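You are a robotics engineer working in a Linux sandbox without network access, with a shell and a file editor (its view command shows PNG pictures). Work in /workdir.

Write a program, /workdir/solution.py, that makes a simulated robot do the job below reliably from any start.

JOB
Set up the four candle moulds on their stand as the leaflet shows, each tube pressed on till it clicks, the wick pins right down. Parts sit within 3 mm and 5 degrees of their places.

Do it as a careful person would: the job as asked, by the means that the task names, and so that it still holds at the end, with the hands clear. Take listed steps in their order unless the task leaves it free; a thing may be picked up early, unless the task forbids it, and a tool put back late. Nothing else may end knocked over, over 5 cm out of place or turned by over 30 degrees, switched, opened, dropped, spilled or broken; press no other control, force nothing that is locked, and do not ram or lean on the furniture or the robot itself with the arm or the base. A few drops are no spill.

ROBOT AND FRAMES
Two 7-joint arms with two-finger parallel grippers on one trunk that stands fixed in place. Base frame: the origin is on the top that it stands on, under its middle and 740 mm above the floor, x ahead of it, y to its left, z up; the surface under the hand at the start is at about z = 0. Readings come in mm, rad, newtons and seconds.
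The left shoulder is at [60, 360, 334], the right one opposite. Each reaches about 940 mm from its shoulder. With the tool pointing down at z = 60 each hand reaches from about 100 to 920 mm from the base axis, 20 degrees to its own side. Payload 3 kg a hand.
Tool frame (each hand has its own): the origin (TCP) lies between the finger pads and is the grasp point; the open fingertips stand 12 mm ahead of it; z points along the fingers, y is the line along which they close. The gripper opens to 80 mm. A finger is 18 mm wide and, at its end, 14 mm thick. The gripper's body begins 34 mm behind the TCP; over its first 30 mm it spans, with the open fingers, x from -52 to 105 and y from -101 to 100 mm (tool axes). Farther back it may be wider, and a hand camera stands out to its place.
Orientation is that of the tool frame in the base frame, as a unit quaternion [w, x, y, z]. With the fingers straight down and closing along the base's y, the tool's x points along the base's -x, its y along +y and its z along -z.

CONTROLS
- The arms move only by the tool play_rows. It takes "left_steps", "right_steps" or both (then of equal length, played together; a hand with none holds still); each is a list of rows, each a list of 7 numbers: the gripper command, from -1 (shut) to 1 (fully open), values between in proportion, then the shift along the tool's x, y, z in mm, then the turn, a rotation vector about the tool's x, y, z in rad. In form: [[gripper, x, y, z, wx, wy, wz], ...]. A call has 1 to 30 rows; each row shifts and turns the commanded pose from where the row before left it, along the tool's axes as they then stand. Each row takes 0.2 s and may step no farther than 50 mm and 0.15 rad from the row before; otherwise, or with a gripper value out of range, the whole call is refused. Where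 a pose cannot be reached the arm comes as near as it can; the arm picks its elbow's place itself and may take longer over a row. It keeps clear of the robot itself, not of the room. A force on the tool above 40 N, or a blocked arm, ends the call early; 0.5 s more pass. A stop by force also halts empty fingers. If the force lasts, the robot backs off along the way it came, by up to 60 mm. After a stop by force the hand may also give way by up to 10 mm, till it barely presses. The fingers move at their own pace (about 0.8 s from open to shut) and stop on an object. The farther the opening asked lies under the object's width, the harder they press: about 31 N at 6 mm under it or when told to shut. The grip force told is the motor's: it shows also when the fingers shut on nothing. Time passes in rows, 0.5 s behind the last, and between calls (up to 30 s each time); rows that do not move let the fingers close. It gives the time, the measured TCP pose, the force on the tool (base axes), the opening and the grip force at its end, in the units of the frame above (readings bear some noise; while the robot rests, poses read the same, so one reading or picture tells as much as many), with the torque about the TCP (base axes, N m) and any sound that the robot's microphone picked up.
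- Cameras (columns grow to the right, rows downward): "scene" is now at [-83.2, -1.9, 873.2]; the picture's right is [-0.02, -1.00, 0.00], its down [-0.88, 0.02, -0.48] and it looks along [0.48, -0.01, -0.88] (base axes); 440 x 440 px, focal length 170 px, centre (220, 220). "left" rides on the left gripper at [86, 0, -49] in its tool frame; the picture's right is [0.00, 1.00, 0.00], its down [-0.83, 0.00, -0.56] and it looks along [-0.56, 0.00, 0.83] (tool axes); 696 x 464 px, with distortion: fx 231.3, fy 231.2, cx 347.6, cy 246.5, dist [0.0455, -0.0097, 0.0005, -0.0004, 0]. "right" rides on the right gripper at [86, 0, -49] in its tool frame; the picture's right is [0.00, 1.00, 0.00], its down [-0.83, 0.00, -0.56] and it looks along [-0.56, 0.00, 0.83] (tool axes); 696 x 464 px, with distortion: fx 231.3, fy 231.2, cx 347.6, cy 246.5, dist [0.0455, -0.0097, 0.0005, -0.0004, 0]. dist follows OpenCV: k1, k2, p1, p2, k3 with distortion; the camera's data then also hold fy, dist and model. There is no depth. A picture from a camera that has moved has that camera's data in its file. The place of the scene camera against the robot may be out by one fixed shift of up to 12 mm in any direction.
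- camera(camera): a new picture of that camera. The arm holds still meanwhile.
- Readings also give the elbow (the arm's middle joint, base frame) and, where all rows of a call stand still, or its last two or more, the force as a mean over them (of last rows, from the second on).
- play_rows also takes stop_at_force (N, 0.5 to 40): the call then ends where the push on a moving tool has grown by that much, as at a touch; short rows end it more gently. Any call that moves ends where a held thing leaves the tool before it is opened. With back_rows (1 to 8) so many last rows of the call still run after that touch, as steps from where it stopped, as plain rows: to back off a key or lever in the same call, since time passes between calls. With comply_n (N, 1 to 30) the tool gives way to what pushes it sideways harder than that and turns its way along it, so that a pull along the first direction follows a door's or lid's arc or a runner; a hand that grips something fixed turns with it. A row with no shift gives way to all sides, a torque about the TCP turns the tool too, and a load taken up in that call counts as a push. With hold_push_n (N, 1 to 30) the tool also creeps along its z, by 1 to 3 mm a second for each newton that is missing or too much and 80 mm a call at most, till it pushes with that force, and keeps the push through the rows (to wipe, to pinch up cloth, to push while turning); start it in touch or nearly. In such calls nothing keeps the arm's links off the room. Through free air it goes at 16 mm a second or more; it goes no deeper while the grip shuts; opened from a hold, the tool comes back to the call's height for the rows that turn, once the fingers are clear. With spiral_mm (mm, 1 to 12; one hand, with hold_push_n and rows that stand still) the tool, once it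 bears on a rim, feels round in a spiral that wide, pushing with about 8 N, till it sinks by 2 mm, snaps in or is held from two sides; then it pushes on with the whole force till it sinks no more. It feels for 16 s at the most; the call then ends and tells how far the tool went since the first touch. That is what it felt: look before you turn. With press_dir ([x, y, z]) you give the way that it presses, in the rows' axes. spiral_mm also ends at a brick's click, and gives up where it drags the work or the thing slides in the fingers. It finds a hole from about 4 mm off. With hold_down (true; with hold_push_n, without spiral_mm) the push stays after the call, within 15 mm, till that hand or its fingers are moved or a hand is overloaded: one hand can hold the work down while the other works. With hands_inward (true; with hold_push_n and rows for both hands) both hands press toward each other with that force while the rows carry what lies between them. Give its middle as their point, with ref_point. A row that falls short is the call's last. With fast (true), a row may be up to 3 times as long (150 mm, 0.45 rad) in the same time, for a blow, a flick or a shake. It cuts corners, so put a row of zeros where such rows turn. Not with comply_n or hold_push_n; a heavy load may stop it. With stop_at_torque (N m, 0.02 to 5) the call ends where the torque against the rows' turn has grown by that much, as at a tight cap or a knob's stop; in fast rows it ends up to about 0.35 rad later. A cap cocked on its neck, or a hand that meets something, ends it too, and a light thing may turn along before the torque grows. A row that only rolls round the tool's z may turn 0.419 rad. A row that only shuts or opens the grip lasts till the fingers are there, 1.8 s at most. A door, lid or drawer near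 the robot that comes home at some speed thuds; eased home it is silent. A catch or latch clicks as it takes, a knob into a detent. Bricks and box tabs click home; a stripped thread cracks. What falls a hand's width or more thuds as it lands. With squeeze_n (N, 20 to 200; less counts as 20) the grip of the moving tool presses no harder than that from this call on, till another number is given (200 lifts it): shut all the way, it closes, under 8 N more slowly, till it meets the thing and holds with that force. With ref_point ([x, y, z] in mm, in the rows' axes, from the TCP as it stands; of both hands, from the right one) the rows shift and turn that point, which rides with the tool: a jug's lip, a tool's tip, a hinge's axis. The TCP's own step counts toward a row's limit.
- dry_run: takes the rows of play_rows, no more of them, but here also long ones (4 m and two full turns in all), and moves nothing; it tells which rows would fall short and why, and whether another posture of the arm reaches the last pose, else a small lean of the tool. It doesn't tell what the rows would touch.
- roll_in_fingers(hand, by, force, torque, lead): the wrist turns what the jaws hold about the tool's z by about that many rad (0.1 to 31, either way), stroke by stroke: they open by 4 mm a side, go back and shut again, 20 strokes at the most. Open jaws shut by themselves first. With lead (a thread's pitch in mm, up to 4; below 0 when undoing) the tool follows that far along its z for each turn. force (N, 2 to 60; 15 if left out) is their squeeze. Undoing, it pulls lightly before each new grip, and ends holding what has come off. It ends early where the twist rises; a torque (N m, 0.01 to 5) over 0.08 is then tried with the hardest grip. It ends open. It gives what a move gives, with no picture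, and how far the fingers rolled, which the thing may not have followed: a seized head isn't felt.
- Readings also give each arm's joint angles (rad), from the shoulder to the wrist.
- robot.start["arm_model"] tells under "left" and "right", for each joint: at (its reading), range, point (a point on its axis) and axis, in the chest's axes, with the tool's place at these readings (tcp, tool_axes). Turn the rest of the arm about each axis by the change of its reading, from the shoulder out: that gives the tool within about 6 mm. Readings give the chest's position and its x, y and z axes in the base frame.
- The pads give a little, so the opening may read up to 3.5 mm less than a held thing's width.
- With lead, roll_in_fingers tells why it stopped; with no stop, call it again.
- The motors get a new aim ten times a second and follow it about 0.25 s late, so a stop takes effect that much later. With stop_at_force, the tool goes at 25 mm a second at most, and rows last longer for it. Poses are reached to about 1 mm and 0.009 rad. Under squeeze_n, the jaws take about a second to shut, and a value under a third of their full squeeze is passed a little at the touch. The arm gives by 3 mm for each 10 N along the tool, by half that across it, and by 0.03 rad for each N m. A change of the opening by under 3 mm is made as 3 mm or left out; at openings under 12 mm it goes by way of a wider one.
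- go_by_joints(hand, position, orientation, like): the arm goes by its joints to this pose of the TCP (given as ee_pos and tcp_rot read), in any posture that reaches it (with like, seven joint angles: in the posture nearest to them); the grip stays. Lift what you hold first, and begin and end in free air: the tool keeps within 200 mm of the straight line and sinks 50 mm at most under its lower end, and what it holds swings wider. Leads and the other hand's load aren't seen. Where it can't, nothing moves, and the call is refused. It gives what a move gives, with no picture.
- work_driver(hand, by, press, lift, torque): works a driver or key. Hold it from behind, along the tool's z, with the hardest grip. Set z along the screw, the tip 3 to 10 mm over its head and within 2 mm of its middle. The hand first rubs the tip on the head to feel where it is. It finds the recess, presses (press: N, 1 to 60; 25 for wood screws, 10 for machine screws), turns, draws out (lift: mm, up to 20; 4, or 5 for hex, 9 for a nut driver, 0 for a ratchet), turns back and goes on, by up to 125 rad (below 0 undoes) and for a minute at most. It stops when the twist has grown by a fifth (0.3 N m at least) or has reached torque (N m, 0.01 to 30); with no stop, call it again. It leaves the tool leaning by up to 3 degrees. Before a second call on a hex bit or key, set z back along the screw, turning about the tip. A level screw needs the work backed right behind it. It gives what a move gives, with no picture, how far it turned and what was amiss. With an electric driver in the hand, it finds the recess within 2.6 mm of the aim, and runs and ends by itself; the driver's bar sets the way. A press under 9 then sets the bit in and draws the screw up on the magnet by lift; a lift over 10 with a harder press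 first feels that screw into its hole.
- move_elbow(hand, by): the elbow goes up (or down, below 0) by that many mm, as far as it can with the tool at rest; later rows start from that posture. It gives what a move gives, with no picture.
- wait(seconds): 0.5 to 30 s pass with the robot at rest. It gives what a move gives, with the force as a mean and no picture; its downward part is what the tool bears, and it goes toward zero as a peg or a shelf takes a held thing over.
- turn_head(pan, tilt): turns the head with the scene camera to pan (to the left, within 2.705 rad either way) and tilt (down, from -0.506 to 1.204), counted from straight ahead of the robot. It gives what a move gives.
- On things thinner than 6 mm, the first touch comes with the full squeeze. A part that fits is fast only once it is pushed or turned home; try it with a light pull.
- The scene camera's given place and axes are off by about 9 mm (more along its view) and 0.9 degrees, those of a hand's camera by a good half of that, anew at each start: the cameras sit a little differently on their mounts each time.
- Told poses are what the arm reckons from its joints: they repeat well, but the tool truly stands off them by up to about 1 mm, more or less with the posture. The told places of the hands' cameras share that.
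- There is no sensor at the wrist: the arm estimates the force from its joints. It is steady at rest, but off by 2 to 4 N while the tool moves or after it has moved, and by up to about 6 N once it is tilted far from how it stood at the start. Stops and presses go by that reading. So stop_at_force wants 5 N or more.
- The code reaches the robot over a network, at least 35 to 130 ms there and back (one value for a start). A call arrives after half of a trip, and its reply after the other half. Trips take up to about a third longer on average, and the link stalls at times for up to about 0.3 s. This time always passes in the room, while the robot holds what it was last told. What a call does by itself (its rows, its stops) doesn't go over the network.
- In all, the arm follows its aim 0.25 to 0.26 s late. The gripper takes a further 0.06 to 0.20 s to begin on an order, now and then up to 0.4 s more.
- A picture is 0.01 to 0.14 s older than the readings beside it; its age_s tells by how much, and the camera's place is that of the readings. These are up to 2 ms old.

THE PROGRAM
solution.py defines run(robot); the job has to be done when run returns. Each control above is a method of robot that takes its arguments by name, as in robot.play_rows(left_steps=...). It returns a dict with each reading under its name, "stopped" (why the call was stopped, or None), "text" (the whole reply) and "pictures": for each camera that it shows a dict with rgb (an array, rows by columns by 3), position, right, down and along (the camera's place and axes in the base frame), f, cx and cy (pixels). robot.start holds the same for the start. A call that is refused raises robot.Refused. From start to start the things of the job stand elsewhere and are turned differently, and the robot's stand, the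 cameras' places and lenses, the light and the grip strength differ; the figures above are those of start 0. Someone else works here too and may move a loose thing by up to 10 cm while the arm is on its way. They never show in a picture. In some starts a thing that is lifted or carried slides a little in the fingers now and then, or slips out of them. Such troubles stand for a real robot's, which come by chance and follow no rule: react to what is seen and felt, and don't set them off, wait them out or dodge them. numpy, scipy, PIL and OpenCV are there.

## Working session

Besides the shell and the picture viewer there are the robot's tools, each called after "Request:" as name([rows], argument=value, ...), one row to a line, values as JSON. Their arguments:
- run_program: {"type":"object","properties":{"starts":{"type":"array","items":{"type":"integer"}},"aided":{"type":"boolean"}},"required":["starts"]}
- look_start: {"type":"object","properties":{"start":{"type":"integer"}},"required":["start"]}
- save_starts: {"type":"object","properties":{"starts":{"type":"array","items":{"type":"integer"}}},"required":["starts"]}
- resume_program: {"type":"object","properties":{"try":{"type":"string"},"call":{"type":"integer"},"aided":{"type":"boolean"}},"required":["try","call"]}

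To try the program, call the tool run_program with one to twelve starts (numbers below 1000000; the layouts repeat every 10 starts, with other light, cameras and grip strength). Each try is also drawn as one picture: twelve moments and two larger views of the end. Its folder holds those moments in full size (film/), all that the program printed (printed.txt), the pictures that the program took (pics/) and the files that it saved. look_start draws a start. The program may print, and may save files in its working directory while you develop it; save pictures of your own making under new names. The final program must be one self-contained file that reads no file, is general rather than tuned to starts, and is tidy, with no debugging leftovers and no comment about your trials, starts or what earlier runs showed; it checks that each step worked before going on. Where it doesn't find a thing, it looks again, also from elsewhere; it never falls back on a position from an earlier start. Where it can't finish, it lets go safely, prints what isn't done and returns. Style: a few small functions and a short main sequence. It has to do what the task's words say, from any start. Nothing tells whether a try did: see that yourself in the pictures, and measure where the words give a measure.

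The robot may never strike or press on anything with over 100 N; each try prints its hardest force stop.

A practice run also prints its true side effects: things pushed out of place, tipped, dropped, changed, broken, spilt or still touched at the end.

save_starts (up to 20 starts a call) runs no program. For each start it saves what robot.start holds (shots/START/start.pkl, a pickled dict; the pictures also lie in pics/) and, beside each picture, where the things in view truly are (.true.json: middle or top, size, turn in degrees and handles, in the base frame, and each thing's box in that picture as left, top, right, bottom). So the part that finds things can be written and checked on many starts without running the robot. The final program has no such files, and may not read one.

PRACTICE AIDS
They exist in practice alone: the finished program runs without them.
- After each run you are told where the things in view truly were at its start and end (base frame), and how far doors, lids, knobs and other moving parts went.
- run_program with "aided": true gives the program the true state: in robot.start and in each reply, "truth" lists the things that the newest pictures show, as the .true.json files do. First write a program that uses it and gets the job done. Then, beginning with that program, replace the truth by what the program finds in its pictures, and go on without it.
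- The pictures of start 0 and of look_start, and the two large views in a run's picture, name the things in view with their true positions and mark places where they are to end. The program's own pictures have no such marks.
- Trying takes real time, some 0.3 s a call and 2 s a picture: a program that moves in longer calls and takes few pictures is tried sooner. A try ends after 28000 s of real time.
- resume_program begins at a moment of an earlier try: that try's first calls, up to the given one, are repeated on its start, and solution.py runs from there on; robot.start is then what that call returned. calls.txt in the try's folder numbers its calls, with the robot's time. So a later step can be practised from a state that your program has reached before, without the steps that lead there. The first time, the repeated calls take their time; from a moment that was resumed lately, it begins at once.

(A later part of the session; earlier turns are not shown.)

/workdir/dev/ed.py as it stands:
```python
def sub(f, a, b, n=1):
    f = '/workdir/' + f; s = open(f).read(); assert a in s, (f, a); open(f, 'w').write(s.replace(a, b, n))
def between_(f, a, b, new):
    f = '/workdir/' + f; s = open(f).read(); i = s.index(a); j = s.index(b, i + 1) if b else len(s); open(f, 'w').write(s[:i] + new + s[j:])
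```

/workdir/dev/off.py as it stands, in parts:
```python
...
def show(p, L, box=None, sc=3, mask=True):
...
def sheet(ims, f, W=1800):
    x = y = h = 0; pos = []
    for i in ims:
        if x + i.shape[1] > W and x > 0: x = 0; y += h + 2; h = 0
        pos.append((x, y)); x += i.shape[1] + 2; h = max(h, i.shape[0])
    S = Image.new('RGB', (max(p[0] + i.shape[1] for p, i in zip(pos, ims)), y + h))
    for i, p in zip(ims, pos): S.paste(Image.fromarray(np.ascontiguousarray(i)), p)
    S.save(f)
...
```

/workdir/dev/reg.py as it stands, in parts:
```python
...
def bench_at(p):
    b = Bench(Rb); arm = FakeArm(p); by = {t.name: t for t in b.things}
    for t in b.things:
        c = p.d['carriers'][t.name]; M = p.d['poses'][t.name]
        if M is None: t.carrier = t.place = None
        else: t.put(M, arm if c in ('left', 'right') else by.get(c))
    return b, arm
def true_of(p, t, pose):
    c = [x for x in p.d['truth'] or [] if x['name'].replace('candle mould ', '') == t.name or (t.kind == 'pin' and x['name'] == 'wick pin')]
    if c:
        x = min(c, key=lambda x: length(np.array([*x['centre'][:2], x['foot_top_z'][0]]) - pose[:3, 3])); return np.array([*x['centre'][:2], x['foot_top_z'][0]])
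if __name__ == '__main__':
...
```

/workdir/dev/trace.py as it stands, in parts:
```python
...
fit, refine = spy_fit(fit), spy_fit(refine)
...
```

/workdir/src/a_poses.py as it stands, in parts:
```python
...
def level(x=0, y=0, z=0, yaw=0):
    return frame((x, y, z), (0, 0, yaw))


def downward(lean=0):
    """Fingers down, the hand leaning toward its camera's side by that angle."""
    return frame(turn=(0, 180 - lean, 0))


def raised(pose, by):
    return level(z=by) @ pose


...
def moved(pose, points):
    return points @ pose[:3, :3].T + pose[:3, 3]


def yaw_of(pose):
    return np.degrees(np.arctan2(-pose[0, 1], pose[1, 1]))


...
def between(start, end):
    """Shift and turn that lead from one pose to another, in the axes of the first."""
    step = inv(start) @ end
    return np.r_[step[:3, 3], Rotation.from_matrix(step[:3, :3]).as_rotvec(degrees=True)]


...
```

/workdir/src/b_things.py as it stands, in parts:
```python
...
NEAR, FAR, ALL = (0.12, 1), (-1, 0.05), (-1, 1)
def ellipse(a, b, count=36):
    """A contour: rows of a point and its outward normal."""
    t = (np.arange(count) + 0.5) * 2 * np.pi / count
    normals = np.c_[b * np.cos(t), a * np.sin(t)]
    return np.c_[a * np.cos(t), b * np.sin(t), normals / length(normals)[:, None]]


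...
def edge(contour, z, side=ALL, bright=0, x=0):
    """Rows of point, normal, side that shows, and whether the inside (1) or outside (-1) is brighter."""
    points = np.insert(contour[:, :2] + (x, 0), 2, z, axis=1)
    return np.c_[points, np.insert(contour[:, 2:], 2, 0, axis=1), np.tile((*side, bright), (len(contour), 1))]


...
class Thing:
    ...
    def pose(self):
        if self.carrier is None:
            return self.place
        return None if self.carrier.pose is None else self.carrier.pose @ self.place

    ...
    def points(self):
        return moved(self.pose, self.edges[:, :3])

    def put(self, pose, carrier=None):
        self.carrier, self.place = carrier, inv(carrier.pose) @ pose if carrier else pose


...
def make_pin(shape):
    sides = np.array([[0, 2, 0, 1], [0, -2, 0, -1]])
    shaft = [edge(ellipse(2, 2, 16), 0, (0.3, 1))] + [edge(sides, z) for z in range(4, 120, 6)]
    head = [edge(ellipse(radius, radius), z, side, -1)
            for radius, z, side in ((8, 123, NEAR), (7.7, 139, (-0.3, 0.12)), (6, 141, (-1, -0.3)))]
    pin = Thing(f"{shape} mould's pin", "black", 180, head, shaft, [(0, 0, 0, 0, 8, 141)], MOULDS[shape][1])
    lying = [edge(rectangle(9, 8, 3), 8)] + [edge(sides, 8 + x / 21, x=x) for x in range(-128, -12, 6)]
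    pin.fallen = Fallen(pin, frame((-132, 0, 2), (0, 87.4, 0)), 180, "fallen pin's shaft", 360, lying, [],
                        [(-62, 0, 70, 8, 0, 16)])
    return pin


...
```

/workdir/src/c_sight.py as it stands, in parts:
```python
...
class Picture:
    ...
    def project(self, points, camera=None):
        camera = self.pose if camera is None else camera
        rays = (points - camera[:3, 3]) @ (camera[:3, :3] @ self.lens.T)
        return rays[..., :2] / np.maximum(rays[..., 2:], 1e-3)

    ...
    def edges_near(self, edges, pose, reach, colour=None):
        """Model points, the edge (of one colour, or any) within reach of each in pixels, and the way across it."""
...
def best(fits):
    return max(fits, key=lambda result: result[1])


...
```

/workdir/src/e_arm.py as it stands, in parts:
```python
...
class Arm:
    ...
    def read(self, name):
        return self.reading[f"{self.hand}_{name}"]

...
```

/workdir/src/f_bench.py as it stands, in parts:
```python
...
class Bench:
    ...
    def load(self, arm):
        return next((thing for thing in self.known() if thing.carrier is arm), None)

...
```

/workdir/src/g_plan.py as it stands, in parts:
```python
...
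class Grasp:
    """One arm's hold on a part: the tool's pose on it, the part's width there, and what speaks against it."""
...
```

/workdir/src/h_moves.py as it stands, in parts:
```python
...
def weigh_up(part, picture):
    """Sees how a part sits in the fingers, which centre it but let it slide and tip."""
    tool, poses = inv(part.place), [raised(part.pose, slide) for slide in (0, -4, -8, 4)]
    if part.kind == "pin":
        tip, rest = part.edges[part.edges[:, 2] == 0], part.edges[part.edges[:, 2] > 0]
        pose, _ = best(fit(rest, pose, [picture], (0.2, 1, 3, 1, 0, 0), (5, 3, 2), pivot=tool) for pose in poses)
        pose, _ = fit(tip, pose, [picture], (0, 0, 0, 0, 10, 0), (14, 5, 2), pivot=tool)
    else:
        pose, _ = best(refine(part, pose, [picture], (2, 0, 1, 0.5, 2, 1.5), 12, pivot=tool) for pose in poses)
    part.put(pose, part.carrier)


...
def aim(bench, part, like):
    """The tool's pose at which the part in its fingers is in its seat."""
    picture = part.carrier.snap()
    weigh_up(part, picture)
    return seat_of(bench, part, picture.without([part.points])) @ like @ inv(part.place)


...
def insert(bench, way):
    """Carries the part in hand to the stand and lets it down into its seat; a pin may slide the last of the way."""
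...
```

```bash
cd /workdir && grep -v "grip\|withdraw\|seat_of\|deliver\|touch" runs/023_start8/log.txt | cut -c1-200
```

```text
 511.5 #407  untwist left
 515.9 #410  carry_out  <round mould's pin left cost 31 lean -10 shift 0 askew -0 [514.7 308.7 145.4]@-55.0 -> [297.8 158.5 152. ]@-91.9>
 520.5 #414   fit0 match pin block [ 1.4 -0.9 -0.1  0.   0.  -0. ] agree 0.94 [480.2 359.5  -0.1]@125.0 ([481.0, 360.0, 25.0], -55.0, 0, 0.0)
 521.9 #416   fit1 match pin block [ 0.1 -0.2 -0.6  0.   0.   0. ] agree 0.96 [480.3 359.6  -0.6]@125.0 ([481.0, 360.0, 25.0], -55.0, 0, 0.0)
 528.1 #420   DROP round mould's pin 100 -60 -40 []
 533.8 #423    ~ [454.9, 271.3, 291.2] [0.3, 1.7, -1.4] 79.8 heard: thud
 539.2 #426   TRUTH [('wick pin', [426.0, 325.0, 5.0], -140.0, 87)]
 539.2 #426  RAISED in carry_out NotDone('test drop')
 549.3 #434  survey 
 618.9 #488   FOUND fallen pin's shaft [386. 372.   0.]@130.2 None [('0.56', 'falle', 'None'), ('0.21', 'round', 'stand'), ('0.07', 'round', 'pin block')]
 618.9 #490  carry_out  <square mould's pin left cost 26 lean -0 shift 0 askew -0 [491.8 343.3 144. ]@-55.0 -> [295.4  86.5 150.6]@-91.9>
 628.9 #495   fit13 match pin block [-0.1 -0.  -0.2  0.   0.  -0.1] agree 0.96 [480.3 359.6  -0.2]@124.9 ([481.0, 360.0, 25.0], -55.0, 0, 0.0)
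 630.3 #497   fit14 match pin block [ 0.   0.1 -0.3  0.   0.  -0.1] agree 0.90 [480.2 359.6  -0.3]@124.9 ([481.0, 360.0, 25.0], -55.0, 0, 0.0)
 636.6 #501   DROP square mould's pin 60 0 0 []
 647.5 #507   TRUTH [('wick pin', [426.0, 325.0, 5.0], -140.0, 87)]
 647.5 #507  RAISED in carry_out NotDone('test drop')
 656.0 #514  survey 
 730.2 #571   FOUND square mould's pin [491.7 343.1   6. ]@-55.1 pin block [('0.26', 'falle', 'None'), ('0.21', 'squar', 'stand'), ('0.67', 'squar', 'pin block')]
 730.2 #573  carry_out  <square mould's pin left cost 28 lean -10 shift 0 askew -0 [491.7 343.1 145.4]@-55.1 -> [295.4  86.5 152. ]@-91.9>
 743.7 #580   fit26 match pin block [-0.  -0.3 -0.1  0.   0.   0.1] agree 0.96 [480.5 359.7  -0.1]@125.0 ([481.0, 360.0, 25.0], -55.0, 0, 0.0)
 745.2 #582   fit27 match pin block [ 0.3  0.3  0.1  0.   0.  -0.1] agree 0.90 [480.1 359.8   0.1]@124.9 ([481.0, 360.0, 25.0], -55.0, 0, 0.0)
 756.4 #591    fit28 weigh [ 1.6 -0.2  1.9  0.  -0.5 -0. ] [293.3  48.7 159.4]@-92.2 ([294.0, 47.0], 156.0, -19.0, 1)
 757.5 #593    fit29 weigh [-0.4 -0.4 -0.6  0.1  0.1 -0. ] [292.6  51.2 147.3]@-91.7 ([293.0, 49.0], 144.0, -18.0, 2)
 764.4 #595    lower => 19.77
 767.3 #598    fit30 weigh [-2.9  0.1  0.4  0.1  1.2 -0. ] [293.7  53.2 158.4]@-92.3 ([294.0, 49.0], 155.0, -18.0, 3)
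 768.4 #600    fit31 weigh [-0.2  0.1 -0.3 -0.   0.1  0. ] [292.7  51.7 148.2]@-91.8 ([293.0, 49.0], 145.0, -17.0, 2)
 775.4 #602    lower => 17.28
 777.5 #605     fit32 seated square mould's pin [0.2 0.2 1.4 0.  0.  0. ] agree 0.92 [294.5  86.6  14.4]@-91.9 ([295.0, 87.0, 84.0], -19.0, 0, 13.0)
 777.5 #605    seated => True
 777.5 #607  carry_out  <hexagonal mould's pin left cost 25 lean -0 shift 0 askew -0 [468.7 376.2 144. ]@-55.1 -> [293.   14.5 150.6]@-91.9>
 783.9 #613   fit33 match pin block [0.4 0.3 0.4 0.  0.  0. ] agree 1.00 [479.7 359.9   0.4]@124.9 ([481.0, 360.0, 25.0], -55.0, 0, 0.0)
 785.3 #615   fit34 match pin block [-0.8 -0.4  0.2  0.   0.   0.1] agree 0.83 [480.5 359.5   0.2]@125.0 ([481.0, 360.0, 25.0], -55.0, 0, 0.0)
 791.9 #619   DROP hexagonal mould's pin 110 -120 -60 []
 797.8 #622    ~ [348.0, 316.2, 297.8] [1.6, 0.7, -0.2] 80.0 heard: thud
 803.0 #625   TRUTH [('wick pin', [288.0, 345.0, 5.0], 57.0, 87), ('wick pin', [426.0, 325.0, 5.0], -140.0, 87)]
 803.0 #625  RAISED in carry_out NotDone('test drop')
 812.1 #633  survey 
 882.6 #689   FOUND fallen pin's shaft [237.  379.7   0. ]@143.2 None [('0.46', 'falle', 'None'), ('0.17', 'hexag', 'stand'), ('0.07', 'hexag', 'pin block')]
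 882.6 #691  carry_out  <fallen pin's shaft right cost 18 lean 10 shift -40 askew -0 [269.1 355.7  15.4]@143.2 -> [ 410. -490.  400.]@-0.0 ASIDE>
 900.3 #699   fit46 match fallen pin's shaft [-0.5 -0.6  0.   0.   0.   1.2] agree 0.69 [237.8 379.9   0. ]@144.3
 902.6 #701   fit47 match fallen pin's shaft [-0.7 -1.1  0.   0.   0.  -0.2] agree 0.77 [239.  380.3   0. ]@144.2
 908.5 #705   hand_over  right (0, -40, 10)
 956.9 #736   hand_over => left (180, 0, 0)
 965.8 #745    fit48 weigh [-1.3  1.1  0.5  0.2  0.6  0. ] [292.6  49.6 162.6]@88.2 ([294.0, 50.0], 162.0, 64.0, 1)
 967.0 #747    fit49 weigh [ 0.2 -0.7 -0.3 -0.2 -0.1 -0. ] [293.8  50.1 148.2]@87.7 ([294.0, 50.0], 147.0, 64.0, 1)
 974.6 #749    lower => 1.02
 976.6 #752     fit50 seated hexagonal mould's pin [0.2 0.4 0.6 0.  0.  0. ] agree 0.94 [292.6  14.3  13.6]@-91.9 ([293.0, 14.0, 84.0], 64.0, 0, 13.0)
 976.6 #752    seated => True
 976.6 #754  carry_out  <oval mould's pin left cost 25 lean -0 shift 0 askew -0 [446.1 408.7 144. ]@-55.0 -> [290.6 -57.4 150.6]@-91.9>
 983.3 #760   fit51 match pin block [ 0.3  0.2 -0.2  0.   0.   0. ] agree 1.00 [480.1 359.7  -0.2]@125.0 ([481.0, 360.0, 25.0], -55.0, 0, 0.0)
 985.0 #762   fit52 match pin block [-0.1  0.1 -0.   0.   0.  -0. ] agree 0.95 [480.  359.6  -0. ]@125.0 ([481.0, 360.0, 25.0], -55.0, 0, 0.0)
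 991.5 #766   DROP oval mould's pin 110 -20 -30 []
 997.2 #769    ~ [425.6, 378.9, 298.5] [-0.1, 2.5, -1.1] 80.0 heard: thud
1002.6 #772   TRUTH [('wick pin', [387.0, 417.0, 5.0], 25.0, 87), ('wick pin', [426.0, 325.0, 5.0], -140.0, 87)]
1002.6 #772  RAISED in carry_out NotDone('test drop')
1010.8 #779  survey 
1081.9 #834   FOUND fallen pin's shaft [370.  481.5   0. ]@101.2 None [('0.47', 'falle', 'None'), ('0.23', 'oval ', 'stand'), ('0.07', 'oval ', 'pin block')]
1081.9 #836  carry_out  <fallen pin's shaft left cost 28 lean -30 shift -40 askew -0 [377.7 442.2  16.9]@101.2 -> [410. 490. 400.]@-0.0 ASIDE>
1092.8 #842   fit64 match fallen pin's shaft [-3.8  0.4  0.   0.   0.   1.9] agree 0.58 [370.3 477.7   0. ]@103.1
1094.8 #844   fit65 match fallen pin's shaft [ 1.9 -0.9  0.   0.   0.  -0.3] agree 0.46 [370.7 479.7   0. ]@102.8
1100.5 #848   hand_over  left (0, -40, -30)
1143.6 #876   hand_over => right (180, 0, 0)
1153.6 #886    fit66 weigh [-0.7  0.6 -0.5 -0.1  0.3 -0. ] [293.2 -21.4 157.5]@-92.1 ([292.0, -20.0], 156.0, -112.0, 1)
1155.6 #888    fit67 weigh [ 0.1 -0.3 -0.1 -0.  -0.  -0. ] [292.3 -21.9 147.7]@-91.7 ([292.0, -21.0], 147.0, -111.0, 1)
1163.2 #890    lower => 1.10
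1165.3 #893     fit68 seated oval mould's pin [-0.2 -0.1  0.2  0.   0.   0. ] agree 0.92 [290.8 -57.2  13.2]@-92.0 ([290.0, -57.0, 84.0], -111.0, 0, 13.0)
1165.3 #893    seated => True
1176.1 #902  survey 
1247.4 #957   MOVED fallen pin's shaft [386. 372.   0.]@130.2 -> [336.  333.3   0. ]@156.7 0.50
1247.4 #959  carry_out  <fallen pin's shaft right cost 40 lean -30 shift -40 askew -0 [372.7 317.5  16.9]@156.7 -> [ 410. -490.  400.]@-0.0 ASIDE>
1262.6 #967   fit79 match fallen pin's shaft [-0.5 -0.9  0.   0.   0.  -0.8] agree 0.97 [336.8 333.9   0. ]@155.8
1265.0 #969   fit80 match fallen pin's shaft [ 1.  -0.4  0.   0.   0.  -0.7] agree 0.53 [336.  334.8   0. ]@155.1
1271.4 #973   hand_over  right (0, -40, -30)
1272.9 #974    ~ [371.4, 317.6, 183.4] [-0.4, 1.4, -0.2] 0.0 heard: thud stopped in row 4 (right hand): the held thing left the tool
1272.9 #974    GO FAILED right [371.9 318.2 183.3]@155.2 [-0.1  0.8 -0.2  0.1 -0.  -0.1] [1.059, 0.866, 0.309, 1.199, -0.784, 1.295, -1.14] [-0.4, 1.4, -0.2] []
1272.9 #974   RAISED in hand_over NotDone('a part slipped out of the right hand')
1290.7 #986  END 36.813787213 elbow y 511.9
```

```bash
cd /workdir && cat > /tmp/a.py <<'E'
exec(open('/workdir/dev/reg.py').read().split("if __name__")[0])
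ims=[]
for f in ('runs/023_start8/p028*','runs/023_start8/p029*','runs/023_start8/p031*','runs/023_start8/p049*'):
    p=load(glob.glob(f)[0]); b,arm=bench_at(p); t=b.load(arm); q=t.pose
    weigh_up(t,p); print(between(q,t.pose), inv(arm.pose)@q[:,3])
    uv=p.project(t.points); lo=(uv.min(0)-14).astype(int); hi=(uv.max(0)+14).astype(int); 
    ims.append(show(p,[(t.edges,t.pose)],box=(*lo,*hi),sc=5)); im=show(p,[],box=(*lo,*hi),sc=5,mask=False);ims.append((255*(im/255)**0.5).astype(np.uint8))
sheet(ims,'v/a.png',2500)
E
python /tmp/a.py
```

```text
[ 1.56 -0.2   1.91  0.03 -0.5  -0.01] [-24.2    0.   137.26   1.  ]
[-0.37 -0.35 -0.56  0.05  0.12 -0.01] [-25.41  -0.2  135.11   1.  ]
[-0.19  0.15 -0.34 -0.03  0.06  0.  ] [-22.27  -0.41 135.87   1.  ]
[ 0.23 -0.66 -0.33 -0.19 -0.1  -0.  ] [ -1.35  -1.06 137.55   1.  ]
```

View /workdir/v/a.png

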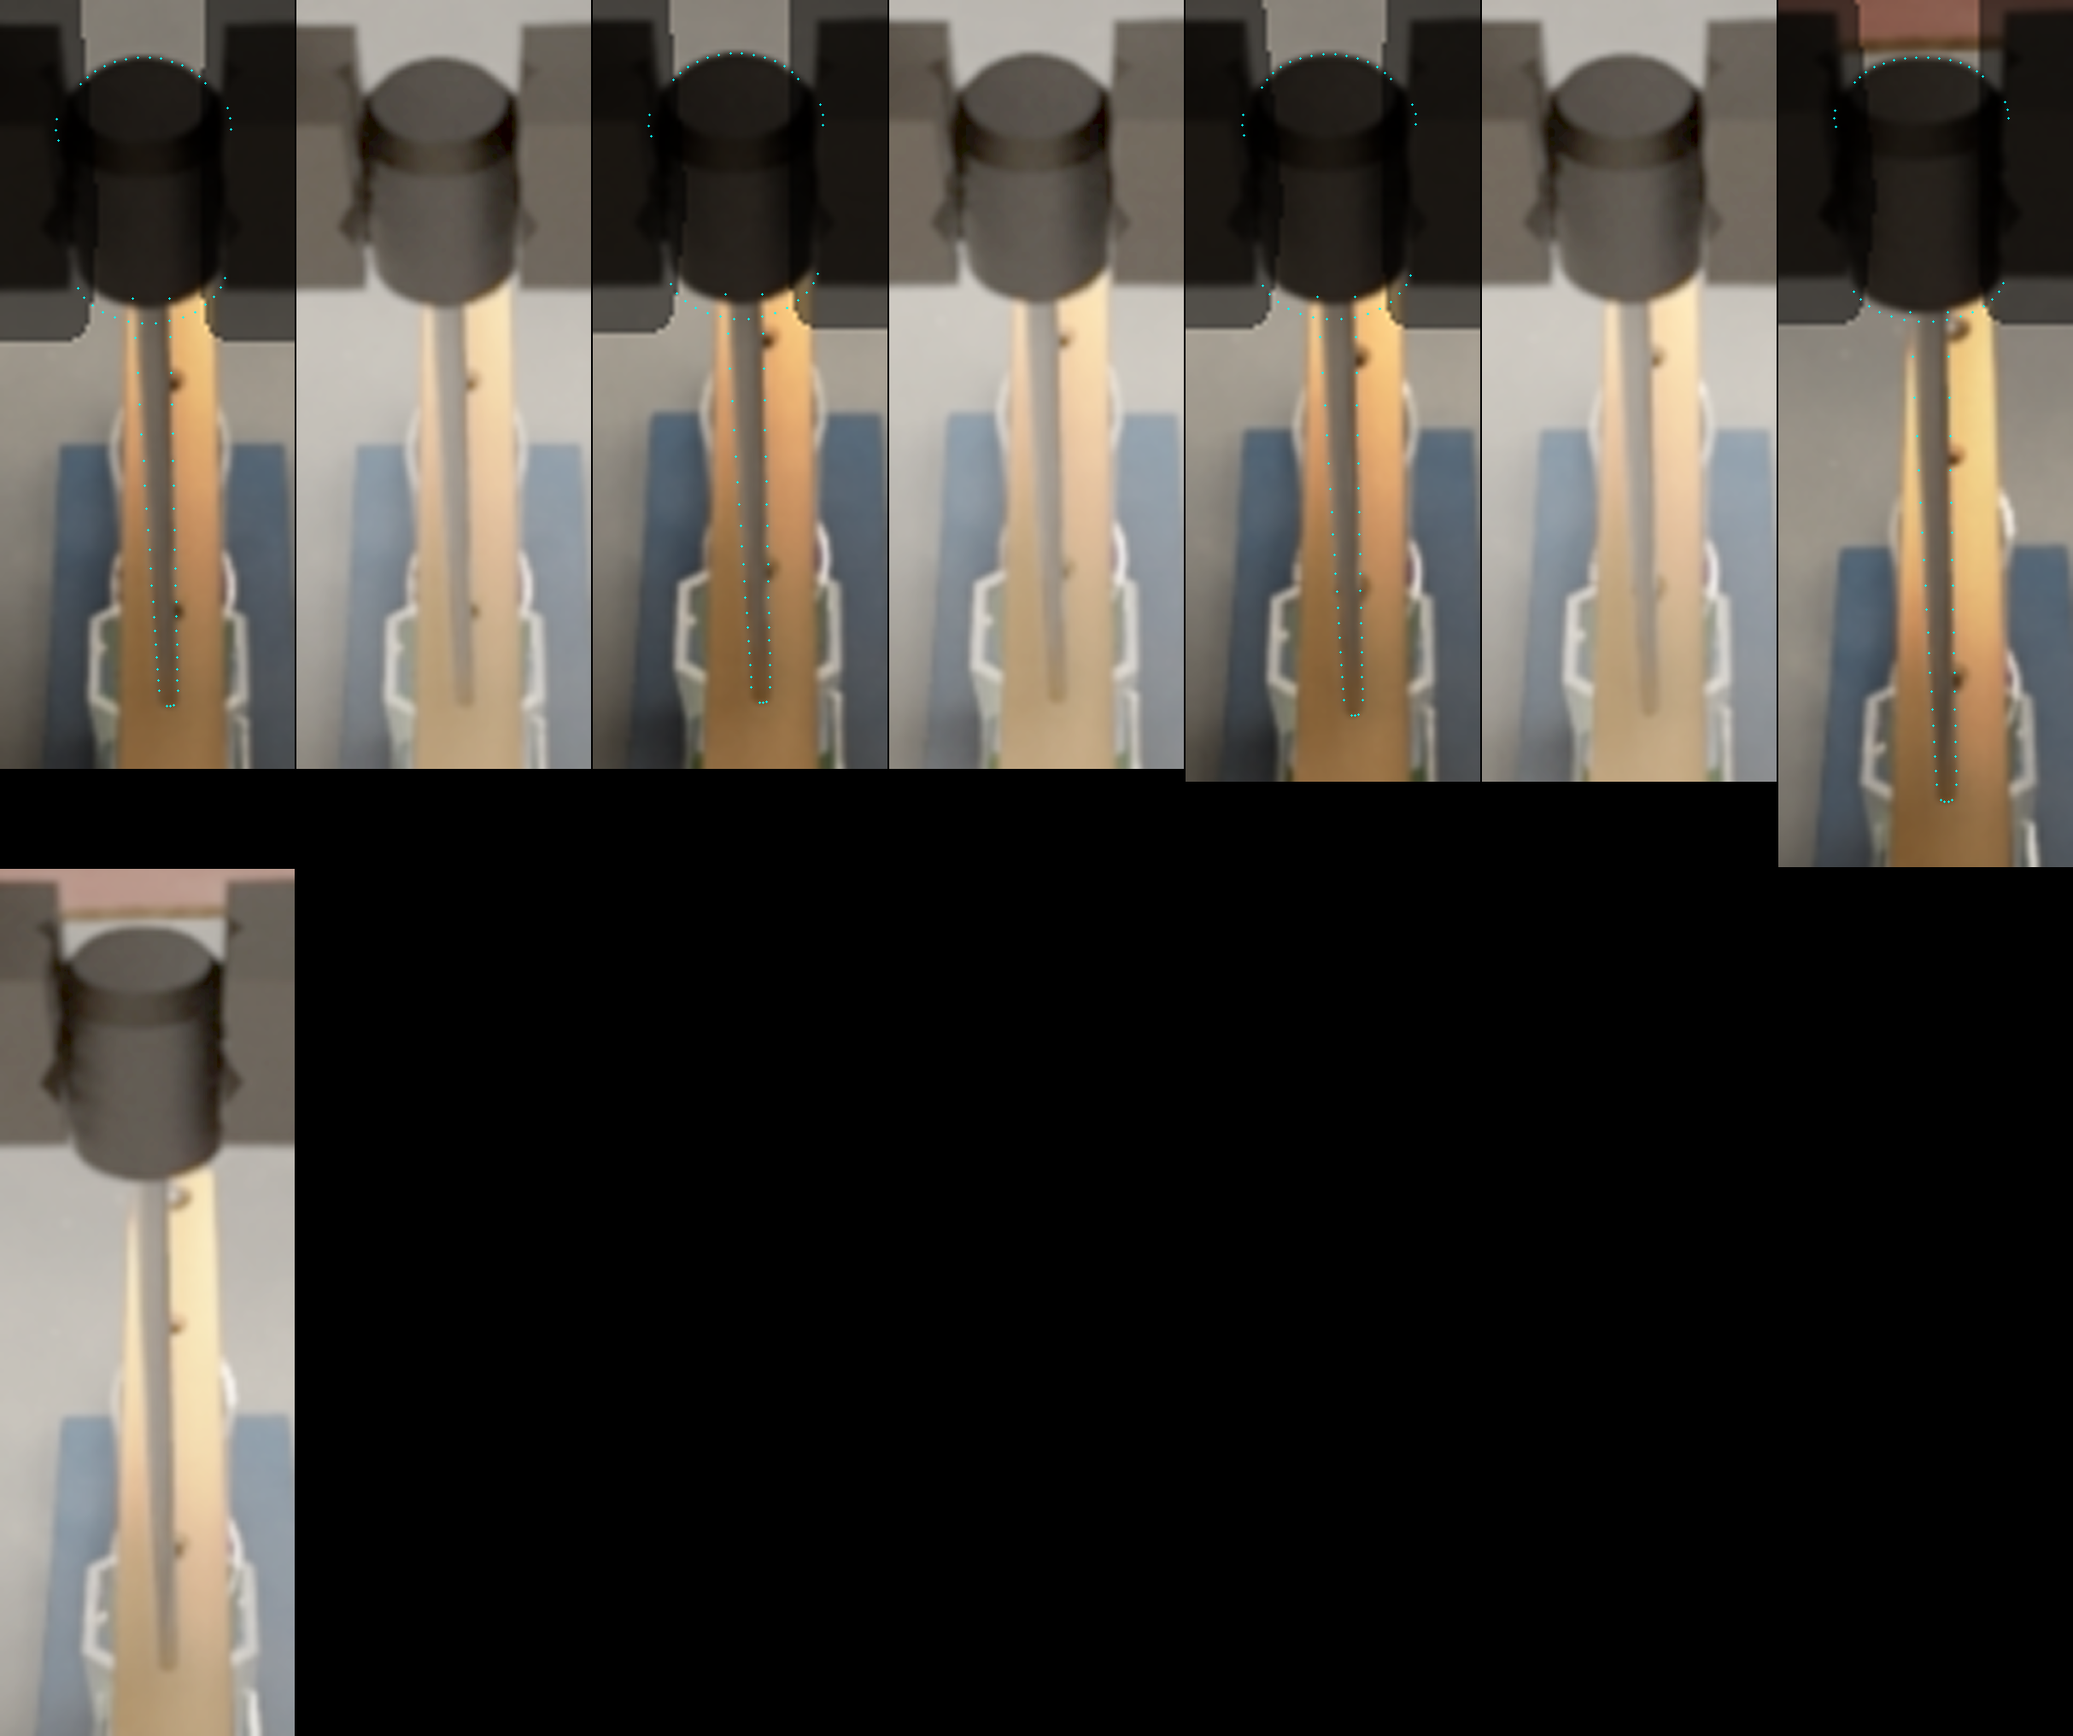

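```bash
cd /workdir && cat > /tmp/a.py <<'E'
exec(open('/workdir/dev/reg.py').read().split("if __name__")[0])
D=[]
for f in sorted(glob.glob('runs/020*/p*aim.pkl')+glob.glob('runs/017*/p*aim.pkl')+glob.glob('runs/023*/p*aim.pkl')):
    d=pickle.load(open(f,'rb'))
    k=[k for k,c in d['carriers'].items() if c in('left','right') and k.endswith('pin')]
    if k: D.append(f)
print(len(D)); pickle.dump(D,open('dev/pinpics.pkl','wb'))
R=[]
for f in D:
    p=load(f); b,arm=bench_at(p); t=b.load(arm); tr=[x for x in p.d['truth'] if x['name']=='wick pin' and x['foot_top_z'][0]>100]
    if not tr: continue
    tr=tr[0]; L=inv(t.place); lean=round(-between(downward(),level(yaw=-yaw_of(L))@L)[4]/10)*10
    G=Grasp(arm,t,0,0,lean); q=arm.pose@inv(G.tool); row=[]
    for sel in (t.edges[:,2]==141, t.edges[:,2]==123):
        E=t.edges[sel&(abs(t.edges[:,4])<.45)]
        pts,at,ac=p.edges_near(E,q,9)
        row.append(np.median(np.sum((at-p.project(moved(q,pts)))*ac,axis=1)) if len(pts) else np.nan)
    c=moved(inv(q),np.array([*tr['centre'][:2],tr['foot_top_z'][0]+70.5]))
    R.append([lean,*row,c[0],c[2]-70.5,tr['tilt']])
R=np.array(R); pickle.dump(R,open('/tmp/R.pkl','wb'))
for lean in np.unique(R[:,0]):
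    r=R[R[:,0]==lean]; print(lean,len(r),'top,bottom,sum px; true x,z')
    for q in (10,50,90): print('   ',np.nanpercentile(np.c_[r[:,1:3],r[:,1]+r[:,2],r[:,3:]],q,axis=0))
E
python /tmp/a.py
```

```text
174
-10.0 18 top,bottom,sum px; true x,z
    [-2.14 -6.63 -2.38 -3.24 -1.75  0.  ]
    [ 5.05 -2.52 -0.65 -1.51  0.63  1.  ]
    [8.23 1.23 4.78 2.2  6.92 2.  ]
0.0 148 top,bottom,sum px; true x,z
    [-4.09 -2.61 -2.07 -1.63 -0.79  0.  ]
    [-1.91  1.39 -0.81 -0.43 -0.09  1.  ]
    [1.05 3.05 0.08 1.41 0.6  1.  ]
10.0 8 top,bottom,sum px; true x,z
    [-2.98 -5.88 -7.9  -6.84  4.68  1.  ]
    [-2.1  -5.33 -7.22 -6.    5.07  2.  ]
    [-1.22 -4.57 -6.87 -4.64  5.51  2.  ]
```

```bash
cd /workdir && cat > /tmp/a.py <<'E'
exec(open('/workdir/dev/reg.py').read().split("if __name__")[0])
D=pickle.load(open('dev/pinpics.pkl','rb')); C=[]
for f in D:
    if '020_start107' in f and int(f.split('/')[-1][1:4])>82: continue
    p=load(f); b,arm=bench_at(p); t=b.load(arm); tr=[x for x in p.d['truth'] if x['name']=='wick pin' and x['foot_top_z'][0]>100]
    if not tr: continue
    tr=tr[0]; L=inv(t.place); lean=round(-between(downward(),level(yaw=-yaw_of(L))@L)[4]/10)*10
    G=Grasp(arm,t,0,0,lean); C.append((p,t,arm,G,np.array([*tr['centre'][:2],tr['centre'][2]]),f))
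def trial(zb,zt,rt,sx,reach):
    R=[]
    for p,t,arm,G,c,f in C:
        E=t.edges.copy(); E[E[:,2]==123,2]=zb; top=E[:,2]==141; E[top,:2]*=rt/6; E[top,2]=zt
        q=arm.pose@inv(G.tool); tool=G.tool
        tip,rest=E[E[:,2]==0],E[E[:,2]>0]
        pose,_=best(fit(rest,raised(q,s),[p],(sx,1,3,1,0,0),reach,pivot=tool) for s in (0,-4,-8,4))
        pose,_=fit(tip,pose,[p],(0,0,0,0,10,0),(14,5,2),pivot=tool)
        R.append((moved(pose,np.array([0,0,70.5]))-c)@q[:3,:3])
    R=np.array(R); print(zb,zt,rt,sx,'mean',R.mean(0),'sd',R.std(0),'max',abs(R).max(0),flush=True); return R
for a in ((123,141,6,.2,(5,3,2)),(123.3,141,6,.2,(5,3,2)),(123.3,141,6,1,(5,3,2)),(123.3,141,6,3,(5,3,2)),(123,140.7,6,3,(5,3,2)),(123,141,6,3,(5,3,2))): R=trial(*a)
E
python /tmp/a.py
```

```text
123 141 6 0.2 mean [ 1.17  0.1  -0.55] sd [1.14 0.54 0.96] max [3.62 1.47 2.94]
123.3 141 6 0.2 mean [ 1.13  0.1  -0.56] sd [1.32 0.53 0.98] max [8.49 1.47 2.94]
123.3 141 6 1 mean [ 1.02  0.1  -0.47] sd [1.24 0.53 0.86] max [8.8  1.47 3.31]
123.3 141 6 3 mean [ 1.25  0.1  -0.68] sd [1.   0.53 0.48] max [8.99 1.46 1.78]
123 140.7 6 3 mean [ 1.18  0.1  -0.38] sd [1.   0.53 0.49] max [9.03 1.48 1.5 ]
123 141 6 3 mean [ 1.71  0.1  -1.02] sd [1.09 0.53 0.64] max [8.58 1.46 2.36]
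```

```bash
cd /workdir && python - <<'E'
s=open('/tmp/a.py').read()
s=s.replace("R.append((moved(pose,np.array([0,0,70.5]))-c)@q[:3,:3])","R.append([*(moved(pose,np.array([0,0,70.5]))-c)@q[:3,:3], moved(inv(q)@pose,np.array([0,0,132]))[0]])")
s=s[:s.index('for a in')]+'''for a in ((123.3,140.7,6,3,(5,3,2)),(123.5,140.6,6,3,(5,3,2)),(123.5,140.6,6,1.5,(5,3,2))):
    R=trial(*a); print('  med',np.median(R,0),'mad',1.48*np.median(abs(R-np.median(R,0)),0),[(C[i][5][5:],R[i]) for i in np.flatnonzero(abs(R[:,0]-np.median(R[:,0]))>2.2)])
'''
open('/tmp/a.py','w').write(s)
E
python /tmp/a.py
```

```text
123.3 140.7 6 3 mean [ 0.67  0.09  0.02 -0.53] sd [0.83 0.53 0.46 1.57] max [4.71 1.47 1.12 4.19]
  med [ 0.7   0.02  0.03 -1.  ] mad [0.62 0.53 0.52 0.94] [('020_start107/p079_left_aim.pkl', array([-4.65,  0.21, -0.95, -1.56])), ('020_start107/p080_left_aim.pkl', array([-4.71, -0.23, -0.51, -1.6 ]))]
123.5 140.6 6 3 mean [ 0.14  0.08  0.52 -1.32] sd [0.82 0.53 0.45 1.56] max [5.22 1.48 1.4  3.53]
  med [ 0.17  0.01  0.56 -1.78] mad [0.65 0.5  0.47 0.91] [('020_start107/p079_left_aim.pkl', array([-5.12,  0.16, -0.47, -2.25])), ('020_start107/p080_left_aim.pkl', array([-5.22, -0.22, -0.05, -2.28]))]
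123.5 140.6 6 1.5 mean [ 0.31  0.08  0.37 -1.07] sd [0.9  0.53 0.65 1.14] max [4.92 1.48 3.31 2.94]
  med [ 0.37  0.01  0.4  -1.34] mad [0.63 0.5  0.52 0.8 ] [('020_start107/p079_left_aim.pkl', array([-4.83,  0.2 , -0.75, -1.8 ])), ('020_start107/p080_left_aim.pkl', array([-4.92, -0.22, -0.32, -1.84])), ('023_start8/p028_left_aim.pkl', array([-2.56, -0.66,  3.31,  0.5 ])), ('023_start8/p030_left_aim.pkl', array([-2.56, -0.78,  3.3 ,  0.28]))]
```

```bash
cd /workdir && python - <<'E'
import sys; sys.path.insert(0,'dev')
from ed import *
sub('src/b_things.py','((8, 123, NEAR), (7.7, 139, (-0.3, 0.12)), (6, 141, (-1, -0.3)))','((8, 123.3, NEAR), (7.7, 139, (-0.3, 0.12)), (6, 140.7, (-1, -0.3)))')
sub('src/b_things.py','edge(ellipse(2, 2, 16), 0, (0.3, 1))','edge(ellipse(2, 2, 16) * (0.35, 0.7, 1, 1), 0, (0.3, 1))')
sub('src/h_moves.py','(0.2, 1, 3, 1, 0, 0)','(3, 1, 3, 1, 0, 0)')
E
cat > dev/pin.py <<'E'
exec(open('/workdir/dev/reg.py').read().split("if __name__")[0])
R=[];F=[];ims=[]
for f in pickle.load(open('dev/pinpics.pkl','rb')):
    p=load(f); b,arm=bench_at(p); t=b.load(arm); tr=[x for x in p.d['truth'] if x['name']=='wick pin' and x['foot_top_z'][0]>100]
    if not tr: continue
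    L=inv(t.place); lean=round(-between(downward(),level(yaw=-yaw_of(L))@L)[4]/10)*10
    q=arm.pose@inv(Grasp(arm,t,0,0,lean).tool); t.put(q,arm); weigh_up(t,p)
    R.append([*(moved(t.pose,np.array([0,0,70.5]))-tr[0]['centre'])@q[:3,:3],*between(q,t.pose)[3:5]]); F.append(f)
    if abs(R[-1][0])>2.2 or abs(R[-1][1])>2:
        print(f[5:],np.array(R[-1]),tr[0]['tilt']); uv=p.project(t.points[t.edges[:,2]<12]).mean(0).astype(int); box=(*(uv-(22,28)),*(uv+(22,28)))
        ims+=[show(p,[(t.edges,t.pose)],box=box,sc=5),show(p,[],box=box,sc=5)]
R=np.array(R); print(len(R),'med',np.median(R,0),'mad',1.48*np.median(abs(R-np.median(R,0)),0),'tilt range',R[:,3:].min(0),R[:,3:].max(0))
if ims: sheet(ims[:16],'v/a.png',1800)
E
python dev/pin.py
```

```text
020_start107/p079_left_aim.pkl [-10.12   0.21  -0.75  -0.13   4.36] 2Traceback (most recent call last):
  File "/workdir/dev/pin.py", line 4, in <module>
    p=load(f); b,arm=bench_at(p); t=b.load(arm); tr=[x for x in p.d['truth'] if x['name']=='wick pin' and x['foot_top_z'][0]>100]
  File "<string>", line 9, in load
  File "<string>", line 428, in fingers
TypeError: 'tuple' object is not callable
```

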